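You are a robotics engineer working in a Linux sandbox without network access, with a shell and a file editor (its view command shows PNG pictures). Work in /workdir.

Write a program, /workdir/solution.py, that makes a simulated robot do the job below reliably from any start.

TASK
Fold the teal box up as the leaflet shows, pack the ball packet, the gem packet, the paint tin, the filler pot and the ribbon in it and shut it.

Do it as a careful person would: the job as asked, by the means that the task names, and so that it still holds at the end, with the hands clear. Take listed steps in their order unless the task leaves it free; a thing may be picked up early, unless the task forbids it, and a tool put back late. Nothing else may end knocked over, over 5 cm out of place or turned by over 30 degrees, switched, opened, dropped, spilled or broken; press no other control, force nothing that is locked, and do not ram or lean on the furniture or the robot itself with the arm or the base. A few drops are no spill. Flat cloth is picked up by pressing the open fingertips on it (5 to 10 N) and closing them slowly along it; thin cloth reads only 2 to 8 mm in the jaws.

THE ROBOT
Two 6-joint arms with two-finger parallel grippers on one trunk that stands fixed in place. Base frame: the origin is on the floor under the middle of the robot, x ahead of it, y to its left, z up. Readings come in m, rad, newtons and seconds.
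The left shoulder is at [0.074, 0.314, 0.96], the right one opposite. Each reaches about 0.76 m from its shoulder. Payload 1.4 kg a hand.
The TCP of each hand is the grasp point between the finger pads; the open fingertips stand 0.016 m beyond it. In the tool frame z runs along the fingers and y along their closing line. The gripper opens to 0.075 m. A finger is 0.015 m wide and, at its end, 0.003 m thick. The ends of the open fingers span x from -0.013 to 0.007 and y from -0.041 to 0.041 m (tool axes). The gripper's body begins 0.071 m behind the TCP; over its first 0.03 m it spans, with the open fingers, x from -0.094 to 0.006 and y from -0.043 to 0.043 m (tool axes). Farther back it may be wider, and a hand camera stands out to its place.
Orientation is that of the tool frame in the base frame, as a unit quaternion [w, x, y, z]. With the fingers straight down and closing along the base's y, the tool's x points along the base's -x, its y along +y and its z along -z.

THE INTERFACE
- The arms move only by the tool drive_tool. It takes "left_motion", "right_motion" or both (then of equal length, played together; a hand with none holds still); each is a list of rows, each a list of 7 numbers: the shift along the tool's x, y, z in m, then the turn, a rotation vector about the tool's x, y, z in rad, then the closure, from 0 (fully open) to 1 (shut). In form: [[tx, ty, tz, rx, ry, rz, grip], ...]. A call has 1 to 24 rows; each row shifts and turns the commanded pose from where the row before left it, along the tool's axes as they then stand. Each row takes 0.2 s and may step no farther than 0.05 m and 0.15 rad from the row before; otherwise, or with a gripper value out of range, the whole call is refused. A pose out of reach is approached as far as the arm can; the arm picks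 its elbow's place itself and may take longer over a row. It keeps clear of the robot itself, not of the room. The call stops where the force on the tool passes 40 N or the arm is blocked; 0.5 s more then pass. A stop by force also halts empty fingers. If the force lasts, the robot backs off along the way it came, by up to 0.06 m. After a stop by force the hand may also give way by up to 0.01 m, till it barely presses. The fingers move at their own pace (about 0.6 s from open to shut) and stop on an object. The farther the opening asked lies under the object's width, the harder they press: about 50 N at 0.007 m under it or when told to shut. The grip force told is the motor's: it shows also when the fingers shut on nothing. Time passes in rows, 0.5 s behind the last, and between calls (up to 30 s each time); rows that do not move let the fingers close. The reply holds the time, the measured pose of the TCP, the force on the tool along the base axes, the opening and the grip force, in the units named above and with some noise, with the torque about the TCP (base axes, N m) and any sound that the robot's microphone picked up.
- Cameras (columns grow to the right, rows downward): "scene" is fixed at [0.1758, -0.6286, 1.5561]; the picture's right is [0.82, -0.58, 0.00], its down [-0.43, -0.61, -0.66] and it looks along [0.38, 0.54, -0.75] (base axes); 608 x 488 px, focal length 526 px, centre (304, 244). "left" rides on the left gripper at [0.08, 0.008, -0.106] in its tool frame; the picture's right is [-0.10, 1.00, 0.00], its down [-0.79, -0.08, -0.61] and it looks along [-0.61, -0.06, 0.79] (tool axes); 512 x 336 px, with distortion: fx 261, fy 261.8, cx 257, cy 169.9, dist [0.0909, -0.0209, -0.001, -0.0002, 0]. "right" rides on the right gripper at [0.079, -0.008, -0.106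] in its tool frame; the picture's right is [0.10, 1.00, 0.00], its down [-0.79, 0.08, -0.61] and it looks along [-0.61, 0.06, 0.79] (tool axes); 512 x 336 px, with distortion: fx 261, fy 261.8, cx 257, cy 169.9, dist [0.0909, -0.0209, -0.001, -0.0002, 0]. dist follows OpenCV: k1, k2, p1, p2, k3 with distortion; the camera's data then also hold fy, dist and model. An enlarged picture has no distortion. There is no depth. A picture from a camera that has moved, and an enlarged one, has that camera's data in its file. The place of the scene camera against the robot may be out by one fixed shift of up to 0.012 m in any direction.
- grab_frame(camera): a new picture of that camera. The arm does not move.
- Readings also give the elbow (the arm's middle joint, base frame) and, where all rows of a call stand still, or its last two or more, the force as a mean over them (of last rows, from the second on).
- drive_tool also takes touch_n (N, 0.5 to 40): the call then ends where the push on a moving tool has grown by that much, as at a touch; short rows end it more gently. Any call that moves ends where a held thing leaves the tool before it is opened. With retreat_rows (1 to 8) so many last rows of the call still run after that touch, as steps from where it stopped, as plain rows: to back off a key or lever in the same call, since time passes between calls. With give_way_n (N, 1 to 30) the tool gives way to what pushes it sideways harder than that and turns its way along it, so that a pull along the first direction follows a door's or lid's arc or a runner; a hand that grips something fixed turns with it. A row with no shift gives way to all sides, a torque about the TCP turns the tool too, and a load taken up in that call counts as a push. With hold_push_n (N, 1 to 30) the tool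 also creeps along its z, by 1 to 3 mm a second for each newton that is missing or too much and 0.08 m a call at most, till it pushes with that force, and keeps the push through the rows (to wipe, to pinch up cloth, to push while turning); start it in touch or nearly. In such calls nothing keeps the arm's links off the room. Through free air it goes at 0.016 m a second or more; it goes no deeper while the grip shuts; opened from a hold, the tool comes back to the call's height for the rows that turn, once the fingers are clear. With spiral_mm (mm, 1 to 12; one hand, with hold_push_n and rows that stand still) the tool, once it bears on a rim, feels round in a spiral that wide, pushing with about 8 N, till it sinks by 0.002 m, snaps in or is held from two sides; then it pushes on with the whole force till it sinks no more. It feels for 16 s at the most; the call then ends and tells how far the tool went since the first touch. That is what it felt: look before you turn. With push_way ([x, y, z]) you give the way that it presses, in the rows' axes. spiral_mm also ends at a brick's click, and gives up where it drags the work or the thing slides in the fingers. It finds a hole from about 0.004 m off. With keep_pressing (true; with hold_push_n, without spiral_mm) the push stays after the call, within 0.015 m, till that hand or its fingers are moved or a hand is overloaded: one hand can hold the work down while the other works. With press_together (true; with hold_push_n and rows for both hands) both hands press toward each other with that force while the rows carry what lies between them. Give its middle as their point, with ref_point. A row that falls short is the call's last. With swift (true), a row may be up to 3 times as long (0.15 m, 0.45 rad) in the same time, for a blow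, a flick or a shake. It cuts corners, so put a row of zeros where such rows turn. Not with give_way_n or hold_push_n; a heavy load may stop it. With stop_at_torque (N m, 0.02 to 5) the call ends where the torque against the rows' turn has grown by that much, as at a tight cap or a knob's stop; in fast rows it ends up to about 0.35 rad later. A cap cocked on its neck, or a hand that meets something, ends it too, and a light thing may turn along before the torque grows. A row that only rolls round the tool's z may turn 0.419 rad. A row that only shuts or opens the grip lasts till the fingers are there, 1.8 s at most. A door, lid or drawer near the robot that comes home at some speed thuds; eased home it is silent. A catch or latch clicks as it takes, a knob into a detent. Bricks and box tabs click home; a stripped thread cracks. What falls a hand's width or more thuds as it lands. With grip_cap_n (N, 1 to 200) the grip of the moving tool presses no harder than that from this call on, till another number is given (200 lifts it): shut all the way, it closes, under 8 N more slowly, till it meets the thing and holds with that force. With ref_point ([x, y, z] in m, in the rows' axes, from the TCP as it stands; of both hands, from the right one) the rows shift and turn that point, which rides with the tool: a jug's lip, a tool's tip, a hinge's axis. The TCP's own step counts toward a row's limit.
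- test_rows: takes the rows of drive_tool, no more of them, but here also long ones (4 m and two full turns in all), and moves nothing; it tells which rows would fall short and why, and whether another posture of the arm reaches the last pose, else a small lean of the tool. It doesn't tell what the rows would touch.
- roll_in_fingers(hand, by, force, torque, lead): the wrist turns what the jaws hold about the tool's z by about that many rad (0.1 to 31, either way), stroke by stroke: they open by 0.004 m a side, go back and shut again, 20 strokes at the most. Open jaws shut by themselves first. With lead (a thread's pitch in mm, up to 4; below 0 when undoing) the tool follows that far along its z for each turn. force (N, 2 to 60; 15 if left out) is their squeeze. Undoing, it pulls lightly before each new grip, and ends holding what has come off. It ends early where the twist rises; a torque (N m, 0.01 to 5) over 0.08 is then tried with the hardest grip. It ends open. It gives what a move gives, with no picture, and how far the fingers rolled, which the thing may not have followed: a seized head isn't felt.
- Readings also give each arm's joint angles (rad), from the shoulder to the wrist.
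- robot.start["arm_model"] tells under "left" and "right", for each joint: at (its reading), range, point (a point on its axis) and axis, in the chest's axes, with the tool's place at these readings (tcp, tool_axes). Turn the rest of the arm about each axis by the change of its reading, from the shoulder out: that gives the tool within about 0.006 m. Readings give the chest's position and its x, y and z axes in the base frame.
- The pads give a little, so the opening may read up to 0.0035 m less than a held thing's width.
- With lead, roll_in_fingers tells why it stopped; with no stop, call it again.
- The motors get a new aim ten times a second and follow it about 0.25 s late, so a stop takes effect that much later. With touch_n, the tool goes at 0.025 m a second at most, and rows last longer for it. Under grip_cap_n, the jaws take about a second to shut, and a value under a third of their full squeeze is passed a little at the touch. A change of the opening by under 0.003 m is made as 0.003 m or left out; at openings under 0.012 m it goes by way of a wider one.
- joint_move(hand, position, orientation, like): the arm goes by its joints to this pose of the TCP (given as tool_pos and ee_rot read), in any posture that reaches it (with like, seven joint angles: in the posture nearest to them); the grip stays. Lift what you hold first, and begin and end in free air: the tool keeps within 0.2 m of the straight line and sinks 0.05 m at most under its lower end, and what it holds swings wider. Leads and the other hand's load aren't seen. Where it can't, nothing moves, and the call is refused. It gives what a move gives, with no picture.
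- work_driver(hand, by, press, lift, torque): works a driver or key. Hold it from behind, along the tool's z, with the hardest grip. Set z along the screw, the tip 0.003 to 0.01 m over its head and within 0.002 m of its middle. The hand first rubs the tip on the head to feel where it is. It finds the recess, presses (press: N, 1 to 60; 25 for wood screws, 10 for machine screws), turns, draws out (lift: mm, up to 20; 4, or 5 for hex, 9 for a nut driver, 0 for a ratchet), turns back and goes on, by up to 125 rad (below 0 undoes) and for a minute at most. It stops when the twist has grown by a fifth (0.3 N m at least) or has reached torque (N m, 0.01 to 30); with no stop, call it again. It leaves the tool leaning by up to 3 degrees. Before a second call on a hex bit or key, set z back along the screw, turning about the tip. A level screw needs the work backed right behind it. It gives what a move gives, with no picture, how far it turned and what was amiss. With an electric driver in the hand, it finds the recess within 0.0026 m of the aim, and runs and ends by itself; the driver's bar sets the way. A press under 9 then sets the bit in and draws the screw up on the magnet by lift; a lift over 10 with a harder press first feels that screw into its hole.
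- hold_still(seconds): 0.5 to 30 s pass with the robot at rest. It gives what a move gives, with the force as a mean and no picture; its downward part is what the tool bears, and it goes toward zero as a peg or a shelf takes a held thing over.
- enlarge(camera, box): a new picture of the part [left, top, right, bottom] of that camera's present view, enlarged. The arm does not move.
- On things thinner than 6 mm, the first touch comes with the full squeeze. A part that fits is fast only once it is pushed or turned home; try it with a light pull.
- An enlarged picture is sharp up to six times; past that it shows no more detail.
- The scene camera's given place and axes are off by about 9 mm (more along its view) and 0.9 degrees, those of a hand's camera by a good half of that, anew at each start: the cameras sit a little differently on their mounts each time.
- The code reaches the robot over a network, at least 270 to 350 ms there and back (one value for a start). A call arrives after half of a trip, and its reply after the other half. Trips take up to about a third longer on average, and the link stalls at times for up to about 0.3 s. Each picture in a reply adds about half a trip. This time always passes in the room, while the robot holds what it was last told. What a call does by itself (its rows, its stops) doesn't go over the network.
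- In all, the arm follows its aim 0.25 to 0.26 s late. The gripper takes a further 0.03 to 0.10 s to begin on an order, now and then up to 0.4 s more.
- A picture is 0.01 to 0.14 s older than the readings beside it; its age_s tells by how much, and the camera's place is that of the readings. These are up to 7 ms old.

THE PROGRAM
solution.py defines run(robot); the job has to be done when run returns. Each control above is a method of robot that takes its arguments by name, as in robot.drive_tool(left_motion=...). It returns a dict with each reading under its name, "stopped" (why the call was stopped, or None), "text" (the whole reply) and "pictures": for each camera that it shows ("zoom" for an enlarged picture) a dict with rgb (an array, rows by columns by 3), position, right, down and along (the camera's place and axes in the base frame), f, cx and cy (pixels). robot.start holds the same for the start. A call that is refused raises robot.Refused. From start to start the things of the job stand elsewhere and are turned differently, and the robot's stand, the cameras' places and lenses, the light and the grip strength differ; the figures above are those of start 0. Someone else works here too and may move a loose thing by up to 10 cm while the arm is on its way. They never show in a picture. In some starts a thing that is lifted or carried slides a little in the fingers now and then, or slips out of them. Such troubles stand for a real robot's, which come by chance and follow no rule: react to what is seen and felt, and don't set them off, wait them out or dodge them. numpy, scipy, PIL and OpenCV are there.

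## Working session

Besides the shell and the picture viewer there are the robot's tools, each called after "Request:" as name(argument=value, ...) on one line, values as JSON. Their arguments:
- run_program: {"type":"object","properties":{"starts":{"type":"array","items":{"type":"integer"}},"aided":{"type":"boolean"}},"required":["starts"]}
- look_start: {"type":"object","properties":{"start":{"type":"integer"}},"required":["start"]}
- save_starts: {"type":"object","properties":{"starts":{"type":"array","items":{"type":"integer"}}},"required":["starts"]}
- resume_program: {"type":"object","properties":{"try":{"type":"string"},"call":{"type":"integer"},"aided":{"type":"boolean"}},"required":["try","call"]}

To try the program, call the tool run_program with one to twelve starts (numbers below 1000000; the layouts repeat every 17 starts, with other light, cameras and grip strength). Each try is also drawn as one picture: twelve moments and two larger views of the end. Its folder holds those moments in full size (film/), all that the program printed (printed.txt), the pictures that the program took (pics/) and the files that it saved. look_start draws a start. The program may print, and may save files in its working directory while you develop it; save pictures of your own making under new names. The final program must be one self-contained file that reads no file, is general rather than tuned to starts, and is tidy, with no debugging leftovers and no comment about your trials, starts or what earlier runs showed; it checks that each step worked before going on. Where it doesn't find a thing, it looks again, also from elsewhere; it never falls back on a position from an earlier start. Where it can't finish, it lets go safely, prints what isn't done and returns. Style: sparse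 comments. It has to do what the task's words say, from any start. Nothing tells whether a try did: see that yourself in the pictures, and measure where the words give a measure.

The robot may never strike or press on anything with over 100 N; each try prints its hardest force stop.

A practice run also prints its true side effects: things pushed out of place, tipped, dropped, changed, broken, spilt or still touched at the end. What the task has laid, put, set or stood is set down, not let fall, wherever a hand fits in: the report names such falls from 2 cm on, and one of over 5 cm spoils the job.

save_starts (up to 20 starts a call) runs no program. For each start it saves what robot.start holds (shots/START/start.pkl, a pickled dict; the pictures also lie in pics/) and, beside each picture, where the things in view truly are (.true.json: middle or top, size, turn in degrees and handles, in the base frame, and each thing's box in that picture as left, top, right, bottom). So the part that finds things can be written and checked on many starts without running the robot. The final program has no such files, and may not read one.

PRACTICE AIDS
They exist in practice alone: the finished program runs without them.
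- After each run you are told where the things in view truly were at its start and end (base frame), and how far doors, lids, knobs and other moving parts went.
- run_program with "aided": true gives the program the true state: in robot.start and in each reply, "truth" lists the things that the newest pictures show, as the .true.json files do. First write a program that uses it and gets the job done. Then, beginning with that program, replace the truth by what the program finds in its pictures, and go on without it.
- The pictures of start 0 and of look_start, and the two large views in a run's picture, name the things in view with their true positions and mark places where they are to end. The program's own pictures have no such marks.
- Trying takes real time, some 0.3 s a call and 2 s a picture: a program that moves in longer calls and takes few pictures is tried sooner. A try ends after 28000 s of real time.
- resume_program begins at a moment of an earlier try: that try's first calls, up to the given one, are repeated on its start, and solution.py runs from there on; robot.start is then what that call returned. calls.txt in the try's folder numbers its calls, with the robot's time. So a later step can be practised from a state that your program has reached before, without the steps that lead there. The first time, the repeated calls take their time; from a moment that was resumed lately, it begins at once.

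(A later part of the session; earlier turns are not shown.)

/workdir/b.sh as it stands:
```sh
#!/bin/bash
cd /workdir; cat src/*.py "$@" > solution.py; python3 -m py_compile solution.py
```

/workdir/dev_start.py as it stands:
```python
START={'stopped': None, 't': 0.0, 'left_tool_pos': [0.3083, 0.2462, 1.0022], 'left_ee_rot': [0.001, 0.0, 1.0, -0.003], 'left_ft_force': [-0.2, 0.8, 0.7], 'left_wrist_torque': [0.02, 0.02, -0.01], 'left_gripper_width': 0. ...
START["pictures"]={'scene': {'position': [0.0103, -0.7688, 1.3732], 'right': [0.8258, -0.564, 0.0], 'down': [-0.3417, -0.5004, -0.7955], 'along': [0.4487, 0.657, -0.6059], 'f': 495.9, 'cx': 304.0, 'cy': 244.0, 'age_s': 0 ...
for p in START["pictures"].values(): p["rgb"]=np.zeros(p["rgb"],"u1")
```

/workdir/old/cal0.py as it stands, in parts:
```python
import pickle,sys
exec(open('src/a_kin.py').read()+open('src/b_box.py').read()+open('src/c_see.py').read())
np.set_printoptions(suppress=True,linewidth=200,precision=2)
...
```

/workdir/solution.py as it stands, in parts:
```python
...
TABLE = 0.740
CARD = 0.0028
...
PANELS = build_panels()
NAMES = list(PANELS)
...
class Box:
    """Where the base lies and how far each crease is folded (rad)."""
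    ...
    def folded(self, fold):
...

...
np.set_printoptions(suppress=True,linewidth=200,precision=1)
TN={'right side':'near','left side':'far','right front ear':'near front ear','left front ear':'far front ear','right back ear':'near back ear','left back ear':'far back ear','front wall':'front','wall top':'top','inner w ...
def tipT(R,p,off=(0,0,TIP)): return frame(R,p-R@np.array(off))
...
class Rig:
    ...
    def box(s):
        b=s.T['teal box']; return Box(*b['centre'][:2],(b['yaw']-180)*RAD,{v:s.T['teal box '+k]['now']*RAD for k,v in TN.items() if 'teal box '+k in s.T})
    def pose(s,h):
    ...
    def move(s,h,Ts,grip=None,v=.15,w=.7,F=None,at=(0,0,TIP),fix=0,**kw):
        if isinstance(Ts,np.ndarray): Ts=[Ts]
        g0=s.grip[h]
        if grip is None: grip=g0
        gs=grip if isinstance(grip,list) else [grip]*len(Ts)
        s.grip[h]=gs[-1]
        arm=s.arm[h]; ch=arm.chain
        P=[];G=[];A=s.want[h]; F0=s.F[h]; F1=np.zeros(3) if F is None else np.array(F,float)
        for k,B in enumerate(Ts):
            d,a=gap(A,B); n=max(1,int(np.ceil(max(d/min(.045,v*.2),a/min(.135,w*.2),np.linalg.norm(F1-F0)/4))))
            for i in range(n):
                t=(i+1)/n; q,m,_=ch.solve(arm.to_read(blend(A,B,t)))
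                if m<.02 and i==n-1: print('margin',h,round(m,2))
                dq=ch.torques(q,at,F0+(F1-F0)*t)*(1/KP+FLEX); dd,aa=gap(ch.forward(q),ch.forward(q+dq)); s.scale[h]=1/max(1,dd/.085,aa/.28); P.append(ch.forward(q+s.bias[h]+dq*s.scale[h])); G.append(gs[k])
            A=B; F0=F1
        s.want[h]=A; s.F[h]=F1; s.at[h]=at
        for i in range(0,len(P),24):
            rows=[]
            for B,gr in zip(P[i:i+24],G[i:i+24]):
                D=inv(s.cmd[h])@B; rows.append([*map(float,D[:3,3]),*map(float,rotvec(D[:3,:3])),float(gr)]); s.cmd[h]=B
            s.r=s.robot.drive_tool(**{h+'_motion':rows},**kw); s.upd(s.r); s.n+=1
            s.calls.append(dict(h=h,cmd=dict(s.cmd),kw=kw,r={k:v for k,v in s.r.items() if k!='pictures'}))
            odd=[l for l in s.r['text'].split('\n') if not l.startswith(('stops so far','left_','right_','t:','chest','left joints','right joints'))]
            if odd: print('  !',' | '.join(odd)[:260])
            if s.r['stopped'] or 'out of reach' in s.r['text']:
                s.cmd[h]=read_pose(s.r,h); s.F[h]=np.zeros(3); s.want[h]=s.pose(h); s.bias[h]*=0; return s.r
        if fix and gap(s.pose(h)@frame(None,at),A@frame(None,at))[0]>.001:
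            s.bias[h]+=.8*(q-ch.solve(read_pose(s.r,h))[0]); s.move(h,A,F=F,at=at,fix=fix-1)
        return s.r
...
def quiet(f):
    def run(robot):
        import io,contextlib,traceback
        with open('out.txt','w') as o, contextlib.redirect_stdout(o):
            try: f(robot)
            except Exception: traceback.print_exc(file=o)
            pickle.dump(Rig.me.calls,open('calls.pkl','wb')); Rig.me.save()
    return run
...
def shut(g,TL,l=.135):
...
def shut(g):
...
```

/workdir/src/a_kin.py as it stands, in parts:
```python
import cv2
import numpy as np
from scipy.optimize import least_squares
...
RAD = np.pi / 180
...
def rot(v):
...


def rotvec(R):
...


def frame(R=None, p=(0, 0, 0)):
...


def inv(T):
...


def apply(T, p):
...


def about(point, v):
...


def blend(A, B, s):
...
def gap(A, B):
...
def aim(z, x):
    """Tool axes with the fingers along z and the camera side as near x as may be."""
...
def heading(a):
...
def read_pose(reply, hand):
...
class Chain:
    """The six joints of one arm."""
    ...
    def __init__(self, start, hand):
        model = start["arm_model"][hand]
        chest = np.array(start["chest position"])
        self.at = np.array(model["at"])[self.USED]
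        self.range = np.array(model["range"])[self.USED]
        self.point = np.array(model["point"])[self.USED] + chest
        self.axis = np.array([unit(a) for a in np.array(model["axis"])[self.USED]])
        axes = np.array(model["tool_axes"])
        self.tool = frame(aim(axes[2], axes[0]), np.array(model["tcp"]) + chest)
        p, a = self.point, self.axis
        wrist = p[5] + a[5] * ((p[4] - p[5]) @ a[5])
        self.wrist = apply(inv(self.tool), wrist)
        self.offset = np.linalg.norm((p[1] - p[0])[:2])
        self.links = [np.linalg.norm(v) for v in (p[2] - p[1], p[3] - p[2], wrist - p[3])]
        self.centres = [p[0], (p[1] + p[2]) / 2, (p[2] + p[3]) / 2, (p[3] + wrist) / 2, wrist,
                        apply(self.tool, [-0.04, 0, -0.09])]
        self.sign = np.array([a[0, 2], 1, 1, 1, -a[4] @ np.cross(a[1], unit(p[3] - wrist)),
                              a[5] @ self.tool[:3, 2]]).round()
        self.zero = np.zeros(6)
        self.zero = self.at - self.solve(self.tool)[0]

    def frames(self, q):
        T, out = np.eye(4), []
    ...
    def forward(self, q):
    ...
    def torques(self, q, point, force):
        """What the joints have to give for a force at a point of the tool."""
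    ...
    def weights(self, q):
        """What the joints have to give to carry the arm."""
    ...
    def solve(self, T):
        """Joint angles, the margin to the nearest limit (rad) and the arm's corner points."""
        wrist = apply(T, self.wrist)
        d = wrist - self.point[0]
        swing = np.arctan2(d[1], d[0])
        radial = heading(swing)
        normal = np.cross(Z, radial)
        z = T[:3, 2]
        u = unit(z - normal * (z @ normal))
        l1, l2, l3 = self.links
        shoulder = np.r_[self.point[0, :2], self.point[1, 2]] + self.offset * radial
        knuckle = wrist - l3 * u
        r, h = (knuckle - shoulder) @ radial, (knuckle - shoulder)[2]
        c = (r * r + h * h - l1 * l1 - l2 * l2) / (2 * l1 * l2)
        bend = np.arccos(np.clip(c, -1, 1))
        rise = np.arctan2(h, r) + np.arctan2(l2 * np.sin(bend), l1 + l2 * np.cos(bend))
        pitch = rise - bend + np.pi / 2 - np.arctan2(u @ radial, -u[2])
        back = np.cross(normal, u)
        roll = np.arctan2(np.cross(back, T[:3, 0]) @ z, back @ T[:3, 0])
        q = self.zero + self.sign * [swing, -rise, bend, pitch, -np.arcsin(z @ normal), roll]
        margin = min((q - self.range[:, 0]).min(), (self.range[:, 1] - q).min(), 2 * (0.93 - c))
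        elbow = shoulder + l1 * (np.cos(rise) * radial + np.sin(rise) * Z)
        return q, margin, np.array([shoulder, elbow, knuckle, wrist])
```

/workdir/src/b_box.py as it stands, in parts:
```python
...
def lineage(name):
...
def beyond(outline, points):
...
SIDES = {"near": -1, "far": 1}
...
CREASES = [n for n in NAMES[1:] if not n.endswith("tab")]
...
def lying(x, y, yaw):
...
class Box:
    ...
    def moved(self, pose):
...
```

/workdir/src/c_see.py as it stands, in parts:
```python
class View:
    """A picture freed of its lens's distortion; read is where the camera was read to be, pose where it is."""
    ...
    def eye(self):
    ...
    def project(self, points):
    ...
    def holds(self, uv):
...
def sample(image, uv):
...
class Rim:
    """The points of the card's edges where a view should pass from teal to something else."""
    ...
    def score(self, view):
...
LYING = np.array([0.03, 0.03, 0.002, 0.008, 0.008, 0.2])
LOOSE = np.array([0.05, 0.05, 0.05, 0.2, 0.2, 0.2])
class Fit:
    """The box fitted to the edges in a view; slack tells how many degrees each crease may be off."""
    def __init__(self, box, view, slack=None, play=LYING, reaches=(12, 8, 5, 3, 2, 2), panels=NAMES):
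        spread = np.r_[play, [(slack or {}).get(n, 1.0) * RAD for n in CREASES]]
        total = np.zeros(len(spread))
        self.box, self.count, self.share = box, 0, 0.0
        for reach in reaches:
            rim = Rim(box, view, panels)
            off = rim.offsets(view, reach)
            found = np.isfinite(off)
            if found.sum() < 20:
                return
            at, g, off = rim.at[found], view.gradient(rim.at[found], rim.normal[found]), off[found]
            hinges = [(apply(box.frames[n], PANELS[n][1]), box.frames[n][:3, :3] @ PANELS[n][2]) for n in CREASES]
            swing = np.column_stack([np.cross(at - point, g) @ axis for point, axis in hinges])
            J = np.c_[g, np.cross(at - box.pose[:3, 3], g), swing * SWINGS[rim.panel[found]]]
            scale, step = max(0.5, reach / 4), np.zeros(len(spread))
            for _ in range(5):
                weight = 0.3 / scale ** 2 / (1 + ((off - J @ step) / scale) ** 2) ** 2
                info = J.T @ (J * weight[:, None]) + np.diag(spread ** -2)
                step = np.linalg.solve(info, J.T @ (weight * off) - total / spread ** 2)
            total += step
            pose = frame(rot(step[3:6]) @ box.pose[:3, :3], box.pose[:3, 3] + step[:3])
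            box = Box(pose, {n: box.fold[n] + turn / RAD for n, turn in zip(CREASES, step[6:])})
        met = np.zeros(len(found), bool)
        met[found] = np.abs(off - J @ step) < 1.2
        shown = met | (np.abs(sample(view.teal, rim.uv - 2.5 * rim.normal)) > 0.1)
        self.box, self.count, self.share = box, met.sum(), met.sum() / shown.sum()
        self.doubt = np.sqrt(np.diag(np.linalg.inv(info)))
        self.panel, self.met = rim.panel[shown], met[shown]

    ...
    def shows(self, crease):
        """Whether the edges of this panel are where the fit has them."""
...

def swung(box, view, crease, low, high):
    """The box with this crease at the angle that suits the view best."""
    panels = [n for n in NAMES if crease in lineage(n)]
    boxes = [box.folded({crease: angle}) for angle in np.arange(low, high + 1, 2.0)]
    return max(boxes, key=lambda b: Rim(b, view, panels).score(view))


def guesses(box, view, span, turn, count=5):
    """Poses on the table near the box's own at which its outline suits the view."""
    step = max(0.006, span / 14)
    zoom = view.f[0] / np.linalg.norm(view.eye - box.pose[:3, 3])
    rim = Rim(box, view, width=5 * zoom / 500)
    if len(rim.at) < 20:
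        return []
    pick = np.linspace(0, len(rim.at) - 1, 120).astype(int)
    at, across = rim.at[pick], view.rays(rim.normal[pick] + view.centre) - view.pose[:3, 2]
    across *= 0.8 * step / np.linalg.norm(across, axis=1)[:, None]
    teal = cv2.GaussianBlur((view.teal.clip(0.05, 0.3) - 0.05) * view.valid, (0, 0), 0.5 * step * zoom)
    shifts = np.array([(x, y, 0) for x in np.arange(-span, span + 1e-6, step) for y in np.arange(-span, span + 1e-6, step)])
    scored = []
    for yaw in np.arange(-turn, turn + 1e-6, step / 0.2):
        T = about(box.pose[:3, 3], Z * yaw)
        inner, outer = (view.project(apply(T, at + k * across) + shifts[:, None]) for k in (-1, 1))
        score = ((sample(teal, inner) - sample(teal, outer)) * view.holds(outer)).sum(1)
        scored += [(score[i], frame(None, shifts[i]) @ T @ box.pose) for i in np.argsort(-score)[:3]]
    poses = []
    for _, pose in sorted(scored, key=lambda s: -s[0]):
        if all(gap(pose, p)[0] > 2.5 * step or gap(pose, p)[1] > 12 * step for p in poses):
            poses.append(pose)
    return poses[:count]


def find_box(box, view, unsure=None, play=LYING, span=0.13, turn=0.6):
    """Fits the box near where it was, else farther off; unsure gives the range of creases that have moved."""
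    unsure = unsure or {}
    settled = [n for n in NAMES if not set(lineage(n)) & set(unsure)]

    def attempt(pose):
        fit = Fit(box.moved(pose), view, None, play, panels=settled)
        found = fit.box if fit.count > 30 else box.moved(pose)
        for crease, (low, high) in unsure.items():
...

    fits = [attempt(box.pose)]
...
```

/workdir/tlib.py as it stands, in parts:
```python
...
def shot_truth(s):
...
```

```bash
cd /workdir && python3 - <<'E'
s=open('src/a_kin.py').read()
s=s.replace('import cv2\n','import itertools\nimport re\n\nimport cv2\n')
s=s.replace('''"""Joint angles, the margin to the nearest limit (rad) and the arm's corner points."""''','''"""Joint angles, and where the elbow, the knuckle and the wrist then are."""''')
s=s.replace('''        margin = min((q - self.range[:, 0]).min(), (self.range[:, 1] - q).min(), 2 * (0.93 - c))
''','').replace('return q, margin, np.array([shoulder, elbow, knuckle, wrist])','return q, (elbow, knuckle, wrist)')
s=s.replace('''        self.zero = self.at - self.solve(self.tool)[0]
''','''        self.zero = self.at - self.solve(self.tool)[0]
        self.range[2, 0] = self.zero[2] + 0.25
''')
open('src/a_kin.py','w').write(s)
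s=open('src/c_see.py').read()
s=s.replace('''        self.doubt = np.sqrt(np.diag(np.linalg.inv(info)))
''','''        self.covariance = np.linalg.inv(info)
        self.doubt = np.sqrt(np.diag(self.covariance))
''')
a=s.index('def swung'); b=s.index('def guesses')
s=s[:a]+'''def swung(box, view, unsure):
    """The box with each of these creases at the angle in its range that suits the view best."""
    for crease, (low, high) in unsure.items():
        later = set(list(unsure)[list(unsure).index(crease) + 1:])
        panels = [n for n in NAMES if crease in lineage(n) and not later & set(lineage(n))]
        boxes = [box.folded({crease: angle}) for angle in np.arange(low, high + 1, 1.5)]
        box = max(boxes, key=lambda b: Rim(b, view, panels).score(view))
    return box


'''+s[b:]
a=s.index('def find_box')
s=s[:a]+'''def find_box(box, view, unsure=None, play=LYING, span=0.13, turn=0.6, reaches=(12, 8, 5, 3, 2, 2)):
    """Fits the box near where it was, else farther off; unsure gives the range of creases that have moved."""
    unsure = unsure or {}
    settled = [n for n in NAMES if not set(lineage(n)) & set(unsure)]
    slack = {n: 2 for n in CREASES if abs(box.fold[n]) > 5} | dict.fromkeys(unsure, 8)

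    def attempt(pose):
        fit = Fit(box.moved(pose), view, slack, play, reaches, settled)
        if not unsure:
            return fit
        found = swung(fit.box if fit.count > 30 else box.moved(pose), view, unsure)
        return Fit(found.moved(lying(*found.spot)), view, slack, play, (6, 4, 3, 2, 2))

    fits = [attempt(box.pose)]
    for reach, swing in ((0.03, 0.15), (span, turn)):
        if fits[0].good and fits[0].share > 0.7:
            break
        fits += [attempt(pose) for pose in guesses(box, view, reach, swing, 3)]
        fits.sort(key=lambda f: -f.count * f.share)
    return fits[0]
'''
open('src/c_see.py','w').write(s)
E
cat > src/d_arm.py <<'E'


OPENING = 0.075
TIP = np.array([-0.003, 0, 0.016])
NO_FORCE = np.zeros(3)


class Trouble(Exception):
    pass


def tool(z, cam, point, at=TIP):
    """The pose with the fingers along z, the camera towards cam and the tool's point at on this point."""
    R = aim(z, cam)
    return frame(R, point - R @ at)


def raised(pose, height):
    return frame(None, Z * height) @ pose


def backed(pose, distance):
    return pose @ frame(None, -Z * distance)


class Hand:
    """One arm: what it was told, where it is meant to be, and how its readings differ from the truth."""

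    # joint offsets, base shift, camera shift and turn, give of the big and the small joints under weight
    PRIOR = np.r_[0, -0.03, np.zeros(13), 0.1 * RAD, 0.7 * RAD]
    SPREAD = np.r_[0.02, 0.04, 0.04, 0.08, 0.04, 0.03, [0.015] * 3, [0.004] * 3, [0.007] * 3, 0.04 * RAD, 0.3 * RAD]
    SOFTNESS = 1 / np.repeat([80, 10], 3)
    FLEX = np.repeat([0.06, 0.42], 3) * RAD
    # balls that stand for the hand
    BALLS = np.array([(0, 0, 0, 24), (-12, 0, -35, 17), (-50, 0, -50, 17), (-12, 35, -85, 15), (-12, -35, -85, 15),
                      (-75, 35, -85, 15), (-75, -35, -85, 15), (-44, 0, -125, 32), (80, 0, -106, 15)]) / 1000

    def __init__(self, start, name):
        self.name = name
        self.chain = Chain(start, name)
        self.mount = inv(read_pose(start, name)) @ View(start["pictures"][name]).read
        self.errors = self.PRIOR.copy()
        self.width, self.at = OPENING, TIP
        self.note(start)
        self.yield_to_stop()
        self.adrift = False

    def note(self, reply):
        self.read = read_pose(reply, self.name)
        self.opening = reply[self.name + "_gripper_width"]

    def yield_to_stop(self):
        self.told, self.force, self.trim, self.adrift = self.read, NO_FORCE, np.zeros(6), True
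        self.want = self.true(self.chain.solve(self.read)[0])

    def bend(self, q, errors):
        return errors[:6] - np.repeat(errors[15:], 3) * self.chain.weights(q)

    def true(self, q, errors=None):
        errors = self.errors if errors is None else errors
        return frame(None, errors[6:9]) @ self.chain.forward(q + self.bend(q, errors))

    def joints(self, pose):
        """What the motors read when the hand truly has this pose."""
        q = self.chain.solve(frame(None, -self.errors[6:9]) @ pose)[0]
        return q - self.bend(q - self.bend(q, self.errors), self.errors)

    def camera(self, view, errors=None):
        errors = self.errors if errors is None else errors
        q = self.chain.solve(view.read @ inv(self.mount))[0]
        return self.true(q, errors) @ self.mount @ frame(rot(errors[12:15]), errors[9:12])

    def order(self, pose, force=NO_FORCE, at=TIP):
        """The joint angles to command so that the soft arm has this pose and pushes with this force."""
        q = self.joints(pose)
        if not force.any():
            return q
        lead = self.chain.torques(q, at, force) * (self.SOFTNESS + self.FLEX)
        shift, turn = gap(self.chain.forward(q), self.chain.forward(q + lead))
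        return q + lead / max(1, shift / 0.085, turn / 0.28)

    @property
    def pose(self):
        q = self.chain.solve(self.read)[0]
        return self.true(q - self.FLEX * self.chain.torques(q, self.at, self.force))

    def ease(self, pose, force=NO_FORCE, at=TIP):
        """How far this pose keeps from the joints' ends and from the trunk's plate; below 0 it can't be had."""
        q = self.order(pose, force, at)
        told = self.chain.forward(q)
        elbow, knuckle, wrist = self.chain.solve(told)[1]
        balls = np.vstack([apply(told, self.BALLS[:, :3]), wrist, knuckle, (elbow + 3 * knuckle) / 4])
        off = np.hypot(np.maximum(balls[:, 0] - 0.175, 0), np.maximum(np.abs(balls[:, 2] - 0.858) - 0.038, 0))
        room = (off - np.r_[self.BALLS[:, 3], 0.05, 0.04, 0.05]).min()
        return min((q - self.chain.range[:, 0]).min(), (self.chain.range[:, 1] - q).min(), 3 * room)

    def easiest(self, options, poses, enough=0.07):
        """The first option whose poses are all had with ease, else the one that comes nearest to that."""
        best, most = None, -np.inf
        for option in options:
            ease = min(self.ease(*p) if isinstance(p, tuple) else self.ease(p) for p in poses(option))
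            if ease > most:
                best, most = option, ease
            if ease > enough:
                break
        return best

    def calibrate(self, sightings, spot, leeway):
        """Fits the errors to views of the box at rest; gives the box's spot and each view's misfit in m."""
        seen = [(view, inv(view.pose) @ fit.box.pose, fit.covariance[:6, :6]) for view, fit in sightings]
        seen = [(view, T, np.linalg.inv(np.linalg.cholesky(4 * C + np.diag(np.repeat([0.0005, 0.002], 3) ** 2))))
                for view, T, C in seen]
        prior, spread = np.r_[self.PRIOR, spot], np.r_[self.SPREAD, leeway, leeway, 5 * leeway]

        def misses(p):
            box = lying(*p[-3:])
            poses = [self.camera(view, p[:-3]) @ T for view, T, _ in seen]
            return [np.r_[T[:3, 3] - box[:3, 3], rotvec(T[:3, :3] @ box[:3, :3].T)] for T in poses]

        def residuals(p):
            return np.concatenate([W @ miss for miss, (_, _, W) in zip(misses(p), seen)] + [(p - prior) / spread])

        p = least_squares(residuals, np.r_[self.errors, spot], loss="soft_l1", f_scale=2, x_scale=spread, ftol=1e-3).x
        self.errors = p[:-3]
        self.want = self.true(self.chain.solve(self.told)[0])
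        return p[-3:], np.linalg.norm(np.array(misses(p))[:, :3], axis=1)


class Rig:
    """Moves the hands by true poses."""

    def __init__(self, robot):
        self.robot = robot
        self.left, self.right = self.hands = [Hand(robot.start, name) for name in ("left", "right")]
        self.clicks = 0

    def note(self, reply):
        for hand in self.hands:
            hand.note(reply)
        self.clicks += sum(line.count("click") for line in reply["text"].split("\n") if line.startswith("heard"))
        return reply

    def wait(self, seconds):
        self.note(self.robot.hold_still(seconds=seconds))

    def view(self, hand):
        view = View(self.robot.grab_frame(camera=hand.name)["pictures"][hand.name])
        view.pose = hand.camera(view)
        return view

    def play(self, hand, steps, cap=200):
        """Drives through joint angles and openings. A card's edge that slips off a finger is no reason to stop."""
        for _ in range(50):
            rows, reached, told = [], [], hand.told
            for index, (q, width) in enumerate(steps):
                pose = hand.chain.forward(q)
                shift, turn = gap(told, pose)
                count = int(max(shift / 0.048, turn / 0.145)) + 1
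                for way in [blend(told, pose, (i + 1) / count) for i in range(count)]:
                    step, told = inv(told) @ way, way
                    rows.append([*step[:3, 3].tolist(), *rotvec(step[:3, :3]).tolist(),
                                 float(np.clip(1 - width / OPENING, 0, 1))])
                    reached.append((index, way))
            reply = self.note(self.robot.drive_tool(**{hand.name + "_motion": rows[:24]}, grip_cap_n=cap))
            stop = reply["stopped"] or ("out of reach" in reply["text"] and "the arm can't reach the pose")
            if stop and "left the tool" in stop:
                for each in self.hands:
                    each.told, each.adrift = each.read, True
                for other in self.hands:
                    if other is not hand and other.force.any():
                        self.move(other, other.want, force=other.force, at=other.at)
                steps = steps[reached[int(re.search(r"row (\d+)", stop)[1]) - 1][0]:]
            elif stop:
                for each in self.hands if reply["stopped"] else [hand]:
                    each.yield_to_stop()
                raise Trouble(stop)
            elif len(rows) > 24:
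                hand.told, steps = reached[23][1], steps[reached[24][0]:]
            else:
                hand.told = told
                return
        raise Trouble("the arm keeps being stopped")

    def move(self, hand, poses, width=None, force=NO_FORCE, at=TIP, speed=0.15, turn=0.7, settle=0, cap=200):
        """Goes straight from pose to pose; settle is how often the arm's lag is then made up for."""
        poses = poses if isinstance(poses, list) else [poses]
        widths = width if isinstance(width, list) else [hand.width if width is None else width] * len(poses)
        steps = []
        for pose, hand.width in zip(poses, widths):
            shift, angle = gap(hand.want, pose)
            count = int(max(5 * shift / speed, 5 * angle / turn, np.linalg.norm(force - hand.force) / 4)) + 1
            for s in np.arange(1, count + 1) / count:
                q = hand.order(blend(hand.want, pose, s), (1 - s) * hand.force + s * force, at)
                steps.append((q + hand.trim, hand.width))
            hand.want, hand.force, hand.at = pose, force, at
        self.play(hand, steps, cap)
        for _ in range(settle):
            if np.linalg.norm(apply(hand.pose, at) - apply(hand.want, at)) < 0.001:
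                break
            lag = hand.joints(hand.want) - hand.joints(hand.pose)
            hand.trim = np.clip(hand.trim + 0.8 * lag, -0.03, 0.03)
            self.play(hand, [(hand.order(hand.want, force, at) + hand.trim, hand.width)], cap)

    def grip(self, hand, width, cap=200):
        self.move(hand, hand.want, width, hand.force, hand.at, cap=cap)

    def travel(self, hand, pose, width=None, over=0.0):
        """Goes by the joints through free air, with the fingertips at least at the height over on a long way."""
        way = [hand.want, pose]
        shift, turn = gap(*way)
        if shift > 0.05 or turn > 0.5:
            way[1:1] = [raised(T, max(0, over - apply(T, TIP)[2])) for T in way]
        if hand.adrift:
            self.anchor(hand)
        low, high = (hand.chain.range + [0.01, -0.01]).T
        way = [np.clip(hand.joints(T), low, high) for T in way]
        hand.width = hand.width if width is None else width
        steps = []
        for a, b in zip(way, way[1:]):
            count = int(np.abs(b - a) @ [0.5, 0.5, 0.4, 0.25, 0.2, 0.05] / 0.06 + np.abs(b - a).max() / 0.16) + 1
            steps += [(q, hand.width) for q in np.linspace(a, b, count + 1)[1:]]
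        hand.want, hand.force, hand.trim = hand.true(way[-1]), NO_FORCE, np.zeros(6)
        self.play(hand, steps)

    def anchor(self, hand):
        """After a stop the commanded pose is known only roughly; a move by the joints sets it anew."""
        pose = hand.read
        x, y, z, w = Rotation.from_matrix(pose[:3, :3]).as_quat().tolist()
        try:
            self.note(self.robot.joint_move(hand=hand.name, position=pose[:3, 3].tolist(), orientation=[w, x, y, z]))
        except self.robot.Refused:
            return
        hand.told, hand.adrift = pose, False
E
cat > src/e_watch.py <<'E'


class Ground:
    """Where the table is free, by the votes of several views."""

    CELL = 0.005
    XS, YS = np.arange(0.15, 0.75, CELL), np.arange(-0.7, 0.4, CELL)

    def __init__(self, views):
        points = np.stack(np.broadcast_arrays(self.XS[:, None], self.YS, TABLE), -1)
        flat = [(view.teal > 0.15) | (view.teal < -0.12) & (view.rgb[..., 0] > 70) for view in views]
        past_fingers = cv2.erode(np.float32(np.sum(flat, 0) > 1), np.ones((7, 7)))
        seen = free = 0
        for view, mask in zip(views, flat):
            uv = view.project(points)
            near = np.linalg.norm(points - view.eye, axis=-1) ** -2
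            vote = near * view.holds(uv) * sample(past_fingers, uv)
            seen, free = seen + vote, free + vote * sample(np.float32(mask), uv)
        self.blocked = cv2.medianBlur(np.float32(free < 0.55 * seen), 3)

    def spot(self, ideal, parts):
        """The spot nearest to the ideal one at which these rectangles round the box lie on free table."""
        def cost(spot):
            x, y = self.XS - spot[0], self.YS - spot[1]
            hits = sum(self.blocked[(x > x0) & (x < x1)][:, (y > y0) & (y < y1)].sum() for x0, x1, y0, y1 in parts)
            return 0.003 * hits + np.hypot(2 * (spot[0] - ideal[0]), spot[1] - ideal[1])

        shifts = itertools.product(np.arange(-0.04, 0.051, self.CELL), np.arange(-0.12, 0.001, self.CELL))
        return (*min((np.add(ideal, shift) for shift in shifts), key=cost), 0.0)


class Watch(Rig):
    """Keeps track of the box."""

    PARKS = {"left": (0.29, 0.48, 0.96), "right": (0.29, -0.48, 0.96)}
    # fingertips (x; y from the box's middle; height), the camera's side, and where the fingers point
    STUDIES = {
        "right": [(0.34, -0.02, 0.19, 180, 0.1, 0), (0.40, 0.03, 0.16, 250, 0, 0.2), (0.33, 0.08, 0.15, 215, 0.2, 0.4),
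                  (0.45, 0.04, 0.13, 170, 0.45, 0), (0.40, 0.04, 0.11, 125, 0, -0.1), (0.38, -0.12, 0.17, 95, 0.1, -0.2),
                  (0.32, -0.13, 0.11, 150, -0.2, -0.2), (0.44, -0.18, 0.12, 190, 0.3, -0.3),
                  (0.36, -0.22, 0.12, 230, -0.3, 0), (0.44, -0.16, 0.15, 275, 0.3, 0.1),
                  (0.35, -0.05, 0.11, 265, -0.35, 0.1), (0.32, -0.06, 0.12, 185, 0, 0.5)],
        "left": [(0.40, 0.24, 0.19, 90, 0.1, -0.35), (0.33, 0.16, 0.16, 130, 0.1, -0.1), (0.45, 0.20, 0.13, 60, 0, -0.3),
                 (0.42, 0.12, 0.12, 175, 0.3, -0.5), (0.32, 0.10, 0.13, 200, 0, -0.2), (0.34, 0.02, 0.15, 160, 0.3, -0.4),
                 (0.40, 0.06, 0.12, 100, 0.35, -0.3), (0.36, 0.20, 0.12, 105, -0.3, 0.1), (0.31, 0.17, 0.11, 170, -0.2, 0),
                 (0.44, 0.28, 0.13, 70, -0.1, -0.6)],
    }

    def __init__(self, robot):
        super().__init__(robot)
        self.box = Box(lying(0.43, -0.25, 0))
        self.unsure = {}
        self.ground = self.scene_pose = None

    def scene(self):
        view = View(self.robot.grab_frame(camera="scene")["pictures"]["scene"])
        view.pose = view.read if self.scene_pose is None else self.scene_pose
        return view

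    def clear_height(self):
        corners = [apply(T, np.c_[PANELS[n][3], np.zeros(len(PANELS[n][3]))]) for n, T in self.box.frames.items()]
        return max(TABLE + 0.085, np.vstack(corners)[:, 2].max() + 0.035)

    def go(self, hand, pose, width=None):
        self.travel(hand, pose, width, self.clear_height())

    def park(self, hand):
        self.go(hand, tool(-Z, -X, np.array(self.PARKS[hand.name])), OPENING)

    def levelled(self):
        return self.box.moved(lying(*self.box.spot))

    def look(self, hand):
        """Takes the box's state from this hand's camera, if the picture settles it."""
        fit = find_box(self.levelled(), self.view(hand), self.unsure)
        if not fit.good or not all(fit.shows(crease) for crease in self.unsure):
            return False
        self.box, self.unsure = fit.box, {}
        return True

    def glance(self):
        """Takes the box's rough place from the scene camera."""
        play = LYING * [1, 1, 8, 1, 1, 1]
        fit = find_box(self.levelled(), self.scene(), self.unsure, play, 0.25, 0.8)
        if fit.count > 60 and fit.share > 0.5:
            self.box = self.box.moved(lying(*fit.box.spot))

    def search(self, hand):
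        """Looks at the box from several sides until it is seen."""
        for _ in range(2):
            crease = next(reversed(self.unsure), "base")
            middle = apply(self.box.frames[crease], np.r_[PANELS[crease][3].mean(0), 0])
            middle = np.r_[(2 * middle[:2] + self.box.pose[:2, 3]) / 3, self.clear_height() + 0.04]
            poses = [tool(-Z - 0.15 * side, side, middle + 0.07 * side) for side in map(heading, np.arange(8) * np.pi / 4)]
            poses = [T for T in poses if hand.ease(T) > 0.03 and T[0, 3] < self.box.spot[0] + 0.08]
            for pose in sorted(poses, key=lambda T: gap(T, hand.want)[1]):
                self.go(hand, pose, 0)
                if self.look(hand):
                    return
            self.glance()
        raise Trouble("the box can't be made out")

    def hover(self, hand, pose, width):
        """Goes to a pose that is a function of the box, and makes sure from there that the box is where it was."""
        for _ in range(5):
            aimed = pose()
            self.go(hand, aimed, width)
            if not self.look(hand):
                before = None if self.unsure else self.box.pose
                self.search(hand)
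                if before is not None and gap(before, self.box.pose)[0] < 0.005:
                    self.go(hand, pose(), width)
                    return
            elif gap(aimed, pose())[0] < 0.015:
                return
        raise Trouble("the box doesn't stay in its place")

    def study(self, hand, leeway):
        """Learns the arm's errors from many views of the box; leeway is how well its place is known."""
        views, sightings, spot = [], [], self.box.spot
        for x, y, z, cam, *lean in self.STUDIES[hand.name]:
            pose = tool([*lean, -1], heading(cam * RAD), np.array([x, spot[1] + y, TABLE + z]))
            if hand.ease(pose) < 0.03:
                continue
            self.go(hand, pose, OPENING)
            views.append(self.view(hand))
            fit = find_box(self.box, views[-1], None, LOOSE, reaches=(40, 30, 20, 12, 8, 5, 3, 2, 2))
            if fit.good and fit.count > 90:
                sightings.append((views[-1], fit))
                if len(sightings) in (1, 4):
                    self.box = self.box.moved(lying(*hand.calibrate(sightings, spot, leeway)[0]))
        if len(sightings) < 6:
            raise Trouble("too few views show the box")
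        spot, misses = hand.calibrate(sightings, spot, leeway)
        self.box = self.box.moved(lying(*spot))
        if np.sort(misses)[-2] > 0.008:
            hand.errors = hand.PRIOR.copy()
            hand.yield_to_stop()
            raise Trouble("the views of the box disagree")
        for view in views:
            view.pose = hand.camera(view)
        return views

    def survey(self):
        self.park(self.left)
        self.glance()
        self.ground = Ground(self.study(self.right, 0.03))
        view = self.scene()
        fit = find_box(self.box, view, None, LOOSE * [0.4, 0.4, 0.4, 0.1, 0.1, 0.1])
        if fit.good:
            self.scene_pose = self.box.pose @ inv(fit.box.pose) @ view.pose
E
cat > src/f_fold.py <<'E'


class Pinch:
    """One finger pins the card beside a crease to the table while the other pushes the free panel's edge over."""

    def __init__(self, box, crease, along, cam):
        _, hinge, axis, outline = PANELS[crease]
        out = np.cross(Z, axis)
        self.length = (outline @ out[:2]).max() - hinge @ out
        self.hinge = hinge + np.abs(axis) * along
        self.out, self.cam, self.box = out, cam, box
        self.start = max(0, box.fold[crease]) * RAD
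        self.rolling = self.start < 31 * RAD
        span = self.length * np.cos(self.start) + CARD / 2 * np.sin(self.start)
        self.inset = 0.009 if self.rolling else min(0.044, 0.071 - span)
        self.wide = min(OPENING, self.inset + span + 0.006)
        self.side = -np.sign(np.cross(-Z, cam) @ out)
        self.upright = -2 * RAD if self.rolling else 0
        self.force = box.pose[:3, :3] @ (-26 * Z - 3 * out if self.rolling else -21 * Z)

    def at(self, width):
        return TIP + Y * self.side * width / 2

    def pose(self, lean, width, height=0.0, sprung=0.0):
        """sprung is the share of its own slope that the lid still has."""
        point = self.hinge - self.inset * self.out + Z * CARD / 2
        point = apply(about(PANELS["back"][1], -X * sprung * self.box.fold["back"] * RAD), point)
        point[2] += height + 0.003 * max(0, np.sin(lean))
        return self.box.pose @ tool(np.sin(lean) * self.out - np.cos(lean) * Z, self.cam, point, self.at(width))

    def width(self, angle, lean):
        c, d, rest = CARD / 2, self.inset, angle - lean
        if rest < np.pi / 2:
            return self.length * np.cos(rest) + c * np.sin(rest) + d * np.cos(lean) - c * np.sin(lean)
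        return (c + d * np.sin(angle) + c * np.cos(angle)) / np.sin(rest)

    def stroke(self, goal, most):
        """Leans and openings that take the panel to the goal: its edge first rolls on the pad, then slides."""
        reach = np.arccos(np.clip((0.004 - self.inset * np.cos(most)) / self.length, -1, 1)) + most
        goal, over = min(goal, reach), self.length * np.sin(self.start)
        angle, lean, path = self.start, 0.0, []
        while angle < goal:
            if angle - lean > 52 * RAD:
                angle, lean = min(goal, angle + 3 * RAD), min(most, lean + RAD)
            else:
                lean += 1.5 * RAD
                angle = min(goal, lean + np.arcsin(min(0.9, (over + self.inset * np.sin(lean)) / self.length)))
            path.append((lean, self.width(angle, lean)))
        return path

    def key_poses(self, lean):
        return [self.pose(0, OPENING, 0.075), (self.pose(0, self.wide), self.force, self.at(self.wide)),
                (self.pose(lean * RAD, 0.06), self.force, self.at(0.06))]


class Folder(Watch):
    """Folds the blank."""

    def __init__(self, robot):
        super().__init__(robot)
        self.held = None

    def pinch(self, p, goal):
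        hand, lean = self.right, p.upright
        most = hand.easiest((36, 33, 30, 27, 24), p.key_poses, 0.03) * RAD
        slopes = np.linspace(1, 0, 5) if p.box.fold["back"] > 3 else [0]
        self.move(hand, p.pose(lean, p.wide, 0.058 if p.start > 0.2 else 0.03, slopes[0]), p.wide, settle=1)
        self.move(hand, [p.pose(lean, p.wide, 0.004, s) for s in slopes], speed=0.08, settle=2)
        self.move(hand, p.pose(lean, p.wide, -0.004), speed=0.03)
        self.move(hand, p.pose(lean, p.wide), force=p.force, at=p.at(p.wide))
        width = p.width(p.start, lean)
        if p.rolling:
            self.move(hand, [p.pose(lean, width)] * 6, width - 0.008, p.force, p.at(width), cap=8)
            width = hand.opening
            self.move(hand, [p.pose(lean, width)] * 3, width - 0.004, p.force, p.at(width))
            for lean in (most / 2, most):
                self.move(hand, p.pose(lean, width - 0.005 * lean), None, p.force, p.at(width), turn=0.35)
        else:
            self.move(hand, [p.pose(lean, width - 0.001)] * 3, width - 0.002, p.force, p.at(width))
            stroke = p.stroke(goal * RAD, most)
            for part in (stroke[i:i + 12] for i in range(0, len(stroke), 12)):
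                lean, width = part[-1]
                self.move(hand, [p.pose(*way) for way in part], [w - 0.001 for _, w in part], p.force, p.at(width), turn=0.15)
        self.wait(7)
        widths = list(np.linspace(hand.opening, OPENING, 5))
        self.move(hand, [p.pose(lean, w) for w in widths], widths, 0.6 * p.force, hand.at)
        self.move(hand, [p.pose(lean, OPENING, 0.002, s) for s in slopes[::-1]], speed=0.08)
        self.move(hand, [backed(hand.want, 0.03), p.pose(0, OPENING, 0.08, slopes[0])])

    def crease(self, name, site, least, goal):
        """Pinches a crease until it stays at the least angle; card springs back, so the goal lies far beyond."""
        def plan():
            return Pinch(self.box, name, *site)

        for _ in range(10):
            self.hover(self.right, lambda: plan().pose(0, OPENING, 0.08, 1), OPENING)
            angle = self.box.fold[name]
            if angle >= least:
                return
            self.unsure = ({"back": (0, 36)} if "back" in lineage(name) else {}) | {name: (max(-4, angle - 15), 110)}
            self.pinch(plan(), goal)
        raise Trouble(f"the {name} panel doesn't stay up")

    def side_site(self, sides):
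        options = [(side, (along, cam)) for along in (0, -0.04) for side in sides for cam in (-Y, Y)]
        return self.right.easiest(options, lambda o: Pinch(self.box, o[0], *o[1]).key_poses(33))

    def side_grip(self, side, along, tilt, cam, angle=None):
        """The pose in the box's frame of a hand that holds a side wall by its faces."""
        s = SIDES[side]
        grip = tool([-s * np.cos(tilt * RAD), np.sin(tilt * RAD), 0], cam, np.array([s * 0.1095, along, 0]))
        return Box(np.eye(4), {side: self.box.fold[side] if angle is None else angle}).frames[side] @ grip

    def take_side(self, side, *how):
        hand = self.right
        self.hover(hand, lambda: backed(self.box.pose @ self.side_grip(side, *how), 0.05), 0.04)
        self.move(hand, self.box.pose @ self.side_grip(side, *how), settle=1)
        self.grip(hand, 0)
        if not 0.0003 < hand.opening < 0.006:
            raise Trouble("the side wall isn't in the fingers")
        self.held = self.side_grip(side, *how, 89)
        self.unsure = {side: (55, 100)}
        self.move(hand, self.box.pose @ self.held)

    def slide(self, spot):
        self.box = self.box.moved(lying(*spot))
        self.move(self.right, self.box.pose @ self.held, speed=0.06, turn=0.25, settle=1)

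    def let_go(self):
        self.grip(self.right, 0.035)
        self.move(self.right, backed(self.right.want, 0.045))
        self.held = None

    def bring(self, spot, sides):
        """Slides the box to a spot by a side wall that stands."""
        options = list(itertools.product(sides, (0, -0.04), (0, 20), (-Y, Y)))
        for _ in range(4):
            shift, turn = gap(self.box.pose, lying(*spot))
            if shift < 0.012 and turn < 4 * RAD:
                return
            how = self.right.easiest(options, lambda o: [backed(T @ self.side_grip(*o), d) for d in (0, 0.05)
                                                         for T in (self.box.pose, lying(*spot))])
            self.take_side(*how)
            self.slide(spot)
            self.let_go()
            if not self.look(self.right):
                self.search(self.right)
        raise Trouble("the box can't be brought to a free spot")

    def flat_spot(self):
        return self.ground.spot((0.41, -0.17), [(-0.088, 0.147, -0.15, 0.15), (-0.08, 0.09, 0.15, 0.215),
                                                (-0.05, 0.135, -0.35, -0.15)])

    def sides(self):
        for _ in SIDES:
            flat = [side for side in ("far", "near") if self.box.fold[side] < 70]
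            if flat:
                self.crease(*self.side_site(flat), 72, 140)
            self.bring(self.flat_spot(), [side for side in SIDES if self.box.fold[side] > 60])
E
cat > src/h_run.py <<'E'


class Job(Folder):
    def steps(self):
        return [("finding the box", self.survey),
                ("the side walls", self.sides),
                ("gauging the left arm", self.gauge_left)]

    def gauge_left(self):
        self.park(self.right)
        self.study(self.left, 0.002)

    def withdraw(self):
        """Lets go and lifts both hands clear."""
        for hand in self.hands[::-1]:
            try:
                if apply(hand.want, TIP)[2] < self.clear_height():
                    self.move(hand, hand.want, min(OPENING, hand.opening + 0.02))
                    self.move(hand, backed(hand.want, 0.03), speed=0.08)
                self.park(hand)
            except Trouble as trouble:
                print(f"The {hand.name} hand can't withdraw: {trouble}")
        self.held = None

    def attempt(self, name, step):
        for _ in range(3):
            try:
                step()
                return True
            except (Trouble, self.robot.Refused) as trouble:
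                print(f"Trouble with {name}: {trouble}")
                self.withdraw()
        return False


def run(robot):
    job = Job(robot)
    steps = job.steps()
    while steps and job.attempt(*steps[0]):
        steps.pop(0)
    job.withdraw()
    print("Not done: " + ", ".join(name for name, _ in steps) if steps else "The box is folded, packed and shut.")
E
cat > dev.py <<'E'


# ---- dev harness
import pickle, io, contextlib, traceback, base64, zlib, time, sys
np.set_printoptions(suppress=True, linewidth=200, precision=1)
TN={'right side':'near','left side':'far','right front ear':'near front ear','left front ear':'far front ear','right back ear':'near back ear','left back ear':'far back ear','front wall':'front','wall top':'top','inner wall':'inner','back wall':'back','lid':'lid','lid flap':'flap','right lid wing':'near wing','left lid wing':'far wing'}
def short(n): return ''.join(w[0] for w in n.split()) if ' ' in n else n
def dump(o):
    if isinstance(o,(Hand,Chain,Box,Ground,Rig)) or type(o).__name__ in('Item',): return ('OBJ',type(o).__name__,{k:dump(v) for k,v in o.__dict__.items() if k not in('robot','left','right')})
    if isinstance(o,list): return [dump(x) for x in o]
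    if isinstance(o,dict): return {k:dump(v) for k,v in o.items()}
    return o
def load(o):
    if isinstance(o,tuple) and len(o)==3 and isinstance(o[0],str) and o[0]=='OBJ':
        c=globals()[o[1]]; x=c.__new__(c); x.__dict__.update({k:load(v) for k,v in o[2].items()}); return x
    if isinstance(o,list): return [load(x) for x in o]
    if isinstance(o,dict): return {k:load(v) for k,v in o.items()}
    return o
class Spy:
    def __init__(s,robot,n=0): s.r=robot; s.start=robot.start; s.Refused=robot.Refused; s.n=n; s.T={}; s.now={}; s.calls=[]; s.pic=None; s.t=0; s.upd(robot.start)
    def upd(s,r):
        if 'truth' in r: s.now={t['name']:t for t in r['truth']}; s.T.update(s.now)
        s.t=r.get('t',s.t)
    def folds(s): return {TN[k[9:]]:t['now'] for k,t in s.now.items() if k[9:] in TN}
    def __getattr__(s,name):
        def call(**kw):
            s.n+=1; r=getattr(s.r,name)(**kw); s.upd(r)
            if r.get('pictures'): s.pic=r['pictures']
            odd=[l for l in r.get('text','').split('\n') if l.startswith(('stopped','heard')) or 'out of reach' in l]
            if odd: print('  ! #%d'%s.n,' | '.join(odd).replace('; the commanded pose is now the measured one','')[:220])
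            s.calls.append((s.n,name,kw,{k:v for k,v in r.items() if k not in('pictures','text')}))
            return r
        return call
def state(spy,box=None):
    b=spy.T.get('teal box'); out=''
    if b:
        out='T(%.3f %.3f %.0f%s)'%(*b['centre'][:2],b['yaw']%360-180,' tilt%d'%b['tilt'] if b['tilt'] else '')
        if box: out+=' e(%.0f %.0f %.1f z%.1f)'%((box.spot[0]-b['centre'][0])*1e3,(box.spot[1]-b['centre'][1])*1e3,box.spot[2]/RAD-(b['yaw']%360-180),(box.pose[2,3]-TABLE-CARD/2)*1e3)
    F=spy.folds()
    for n in CREASES:
        t=F.get(n); m=box.fold[n] if box else None
        if box is None:
            if t is not None and abs(t)>3: out+=' %s %.0f'%(short(n),t)
        elif (t is not None and abs(t-m)>3) or n in state.watch: out+=' %s %.0f/%s'%(short(n),m,'%.0f'%t if t is not None else '?')
    return out
state.watch=()
LOOKS=[]; _find=find_box
def find_box(box,view,unsure=None,*a,**kw):
    t0=time.process_time(); fit=_find(box,view,unsure,*a,**kw); spy=JOB.robot; state.watch=tuple(unsure or ())
    cam=list(spy.pic)[0]; ok=fit.good and all(fit.shows(c) for c in unsure or ())
    if VERBOSE>1 or not ok or unsure: print(' look #%d %s n%d %.2f%s'%(spy.n,cam[0],fit.count,fit.share,'' if ok else ' BAD' if not fit.good else ' UNSHOWN'),state(spy,fit.box))
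    pic=dict(spy.pic[cam]); pic['rgb']=cv2.imencode('.png',np.asarray(pic['rgb'],'u1'))[1]
    LOOKS.append(dict(n=spy.n,cam=cam,pic=pic,pose=view.pose,box=(box.pose,box.fold),unsure=unsure,a=a,kw=kw,fit=(fit.box.pose,fit.box.fold,fit.count,fit.share,ok),truth=dict(spy.now),T=dict(spy.T)))
    return fit
def say(*a):
    print('  #%d'%JOB.robot.n,*a,state(JOB.robot))
_cal=Hand.calibrate
def cal(self,s,spot,lee):
    r=_cal(self,s,spot,lee)
    if len(s)>4: print(' cal',self.name,len(s),'miss',r[1]*1e3,'dq',self.errors[:6]/RAD,'base',self.errors[6:9]*1e3,'cam',self.errors[9:12]*1e3)
    return r
Hand.calibrate=cal
VERBOSE=1; RESUME=None; UNTIL=99; HOOK=None
def run(robot):
    global JOB
    with open('out.txt','w') as o, contextlib.redirect_stdout(o):
        try:
            if RESUME:
                n,k,d=pickle.loads(zlib.decompress(base64.b64decode(RESUME))); JOB=load(d); JOB.robot=Spy(robot,n); JOB.left,JOB.right=JOB.hands
            else: k=0; JOB=Job(Spy(robot))
            spy=JOB.robot; steps=JOB.steps()
            if HOOK: HOOK(JOB)
            for i in range(k,min(UNTIL,len(steps))):
                print('==',i,steps[i][0],'#%d t=%.0f'%(spy.n,spy.t)); ok=JOB.attempt(*steps[i])
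                if not ok: print('GAVE UP'); break
                pickle.dump((spy.n,i+1,dump(JOB)),open('state%d.pkl'%(i+1),'wb'))
            else:
                if UNTIL>len(steps): JOB.withdraw()
            print('== end #%d t=%.0f'%(spy.n,spy.t),state(spy))
        except Exception: traceback.print_exc(file=o)
        pickle.dump(LOOKS,open('looks.pkl','wb')); pickle.dump(JOB.robot.calls,open('calls.pkl','wb'))
E
cat > mk.py <<'E'
#!/usr/bin/env python3
"""mk.py [-r run state] [-u until] [-v level] [extra.py]: dev build; mk.py final: plain build"""
import sys,glob,base64,zlib,pickle,py_compile
a=sys.argv[1:]; s=''.join(open(f).read() for f in sorted(glob.glob('/workdir/src/*.py')))
if a!=['final']:
    s+=open('/workdir/dev.py').read()
    while a:
        k=a.pop(0)
        if k=='-r':
            run=sorted(glob.glob('/workdir/runs/'+a.pop(0)+'*'))[-1]; b=open(run+'/state%s.pkl'%a.pop(0),'rb').read()
            s+='RESUME=%r\n'%base64.b64encode(zlib.compress(b)).decode(); print('resume',run,'call',pickle.loads(b)[0])
        elif k=='-u': s+='UNTIL=%s\n'%a.pop(0)
        elif k=='-v': s+='VERBOSE=%s\n'%a.pop(0)
        else: s+=open(k).read()
open('/workdir/solution.py','w').write(s); py_compile.compile('/workdir/solution.py',doraise=True)
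E
chmod +x mk.py; mv dev_start.py /tmp/; rm b.sh
cat > /tmp/e.py <<'E'
exec(open('/workdir/tlib.py').read())
np.set_printoptions(precision=2)
class R: pass
r=R(); r.start=pickle.load(open('shots/7/start.pkl','rb')); j=Job(r)
for h in j.hands:
    for y0 in ((-.11,-.2,-.39) if h.name=='right' else (-.17,-.21)):
        print(h.name,y0,np.array([h.ease(tool([*l,-1],heading(c*RAD),np.array([x,y0+y,TABLE+z]))) for x,y,z,c,*l in j.STUDIES[h.name]]))
    print(h.ease(tool(-Z,-X,np.array(j.PARKS[h.name]))))
for s in range(17):
    t=shot_truth(s)['teal box']; j.box=Box(lying(*t['centre'][:2],(t['yaw']-180)*RAD)); t0=time.time()
    side,site=j.side_site(['far','near']); p=Pinch(j.box,side,*site)
    print(s,side,site,[np.array([j.right.ease(*k) if isinstance(k,tuple) else j.right.ease(k) for k in p.key_poses(a)]) for a in(33,)],j.right.easiest((36,33,30,27,24),p.key_poses,.03),'%.2f'%(time.time()-t0))
for x in(.385,.41,.45):
    j.box=Box(lying(x,-.17,0))
    for sd in SIDES:
        side,site=j.side_site([sd]); p=Pinch(j.box,side,*site); print(x,side,site,np.array([j.right.ease(*k) if isinstance(k,tuple) else j.right.ease(k) for k in p.key_poses(33)]))
E
python3 /tmp/e.py
```

```text
left -0.17 [ 0.56  0.39  0.53  0.38  0.31  0.23  0.46 -0.16  0.25  0.46]
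left -0.21 [ 0.54  0.34  0.47  0.38  0.31  0.23  0.31 -0.34  0.15  0.57]
0.21383565034261864
right -0.11 [0.39 0.41 0.26 0.44 0.4  0.36 0.33 0.45 0.25 0.56 0.26 0.24]
right -0.2 [0.43 0.44 0.26 0.44 0.5  0.53 0.33 0.45 0.24 0.3  0.27 0.24]
right -0.39 [ 0.42  0.36  0.26  0.44  0.53  0.54  0.33  0.45  0.02 -0.2   0.21  0.23]
0.21390745364932773
0 near (-0.04, array([-0., -1., -0.])) [array([0.52, 0.45, 0.17])] 33 0.03
1 far (0, array([-0., -1., -0.])) [array([0.48, 0.67, 0.38])] 36 0.01
2 far (0, array([0., 1., 0.])) [array([0.1 , 0.11, 0.09])] 36 0.01
3 far (0, array([-0., -1., -0.])) [array([0.34, 0.59, 0.47])] 36 0.01
4 far (0, array([-0., -1., -0.])) [array([0.43, 0.71, 0.45])] 36 0.01
5 far (0, array([-0., -1., -0.])) [array([0.53, 0.6 , 0.33])] 36 0.01
6 far (0, array([-0., -1., -0.])) [array([0.31, 0.63, 0.46])] 36 0.01
7 far (0, array([-0., -1., -0.])) [array([0.39, 0.67, 0.41])] 36 0.01
8 near (0, array([-0., -1., -0.])) [array([0.36, 0.27, 0.44])] 36 0.01
9 near (0, array([-0., -1., -0.])) [array([0.46, 0.4 , 0.4 ])] 36 0.01
10 far (0, array([-0., -1., -0.])) [array([0.47, 0.61, 0.34])] 36 0.01
11 far (0, array([-0., -1., -0.])) [array([0.56, 0.64, 0.38])] 36 0.01
12 near (-0.04, array([-0., -1., -0.])) [array([0.5 , 0.44, 0.28])] 36 0.03
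13 near (0, array([-0., -1., -0.])) [array([0.44, 0.39, 0.43])] 36 0.02
14 far (0, array([-0., -1., -0.])) [array([0.43, 0.7 , 0.4 ])] 36 0.01
15 far (0, array([-0., -1., -0.])) [array([0.45, 0.57, 0.31])] 36 0.01
16 near (0, array([-0., -1., -0.])) [array([0.52, 0.46, 0.26])] 36 0.02
0.385 near (0, array([-0., -1., -0.])) [0.16 0.11 0.45]
0.385 far (0, array([-0., -1., -0.])) [0.43 0.66 0.37]
0.41 near (0, array([-0., -1., -0.])) [0.23 0.18 0.52]
0.41 far (0, array([-0., -1., -0.])) [0.33 0.6  0.42]
0.45 near (0, array([-0., -1., -0.])) [0.35 0.29 0.5 ]
0.45 far (0, array([0., 1., 0.])) [0.22 0.32 0.33]
```

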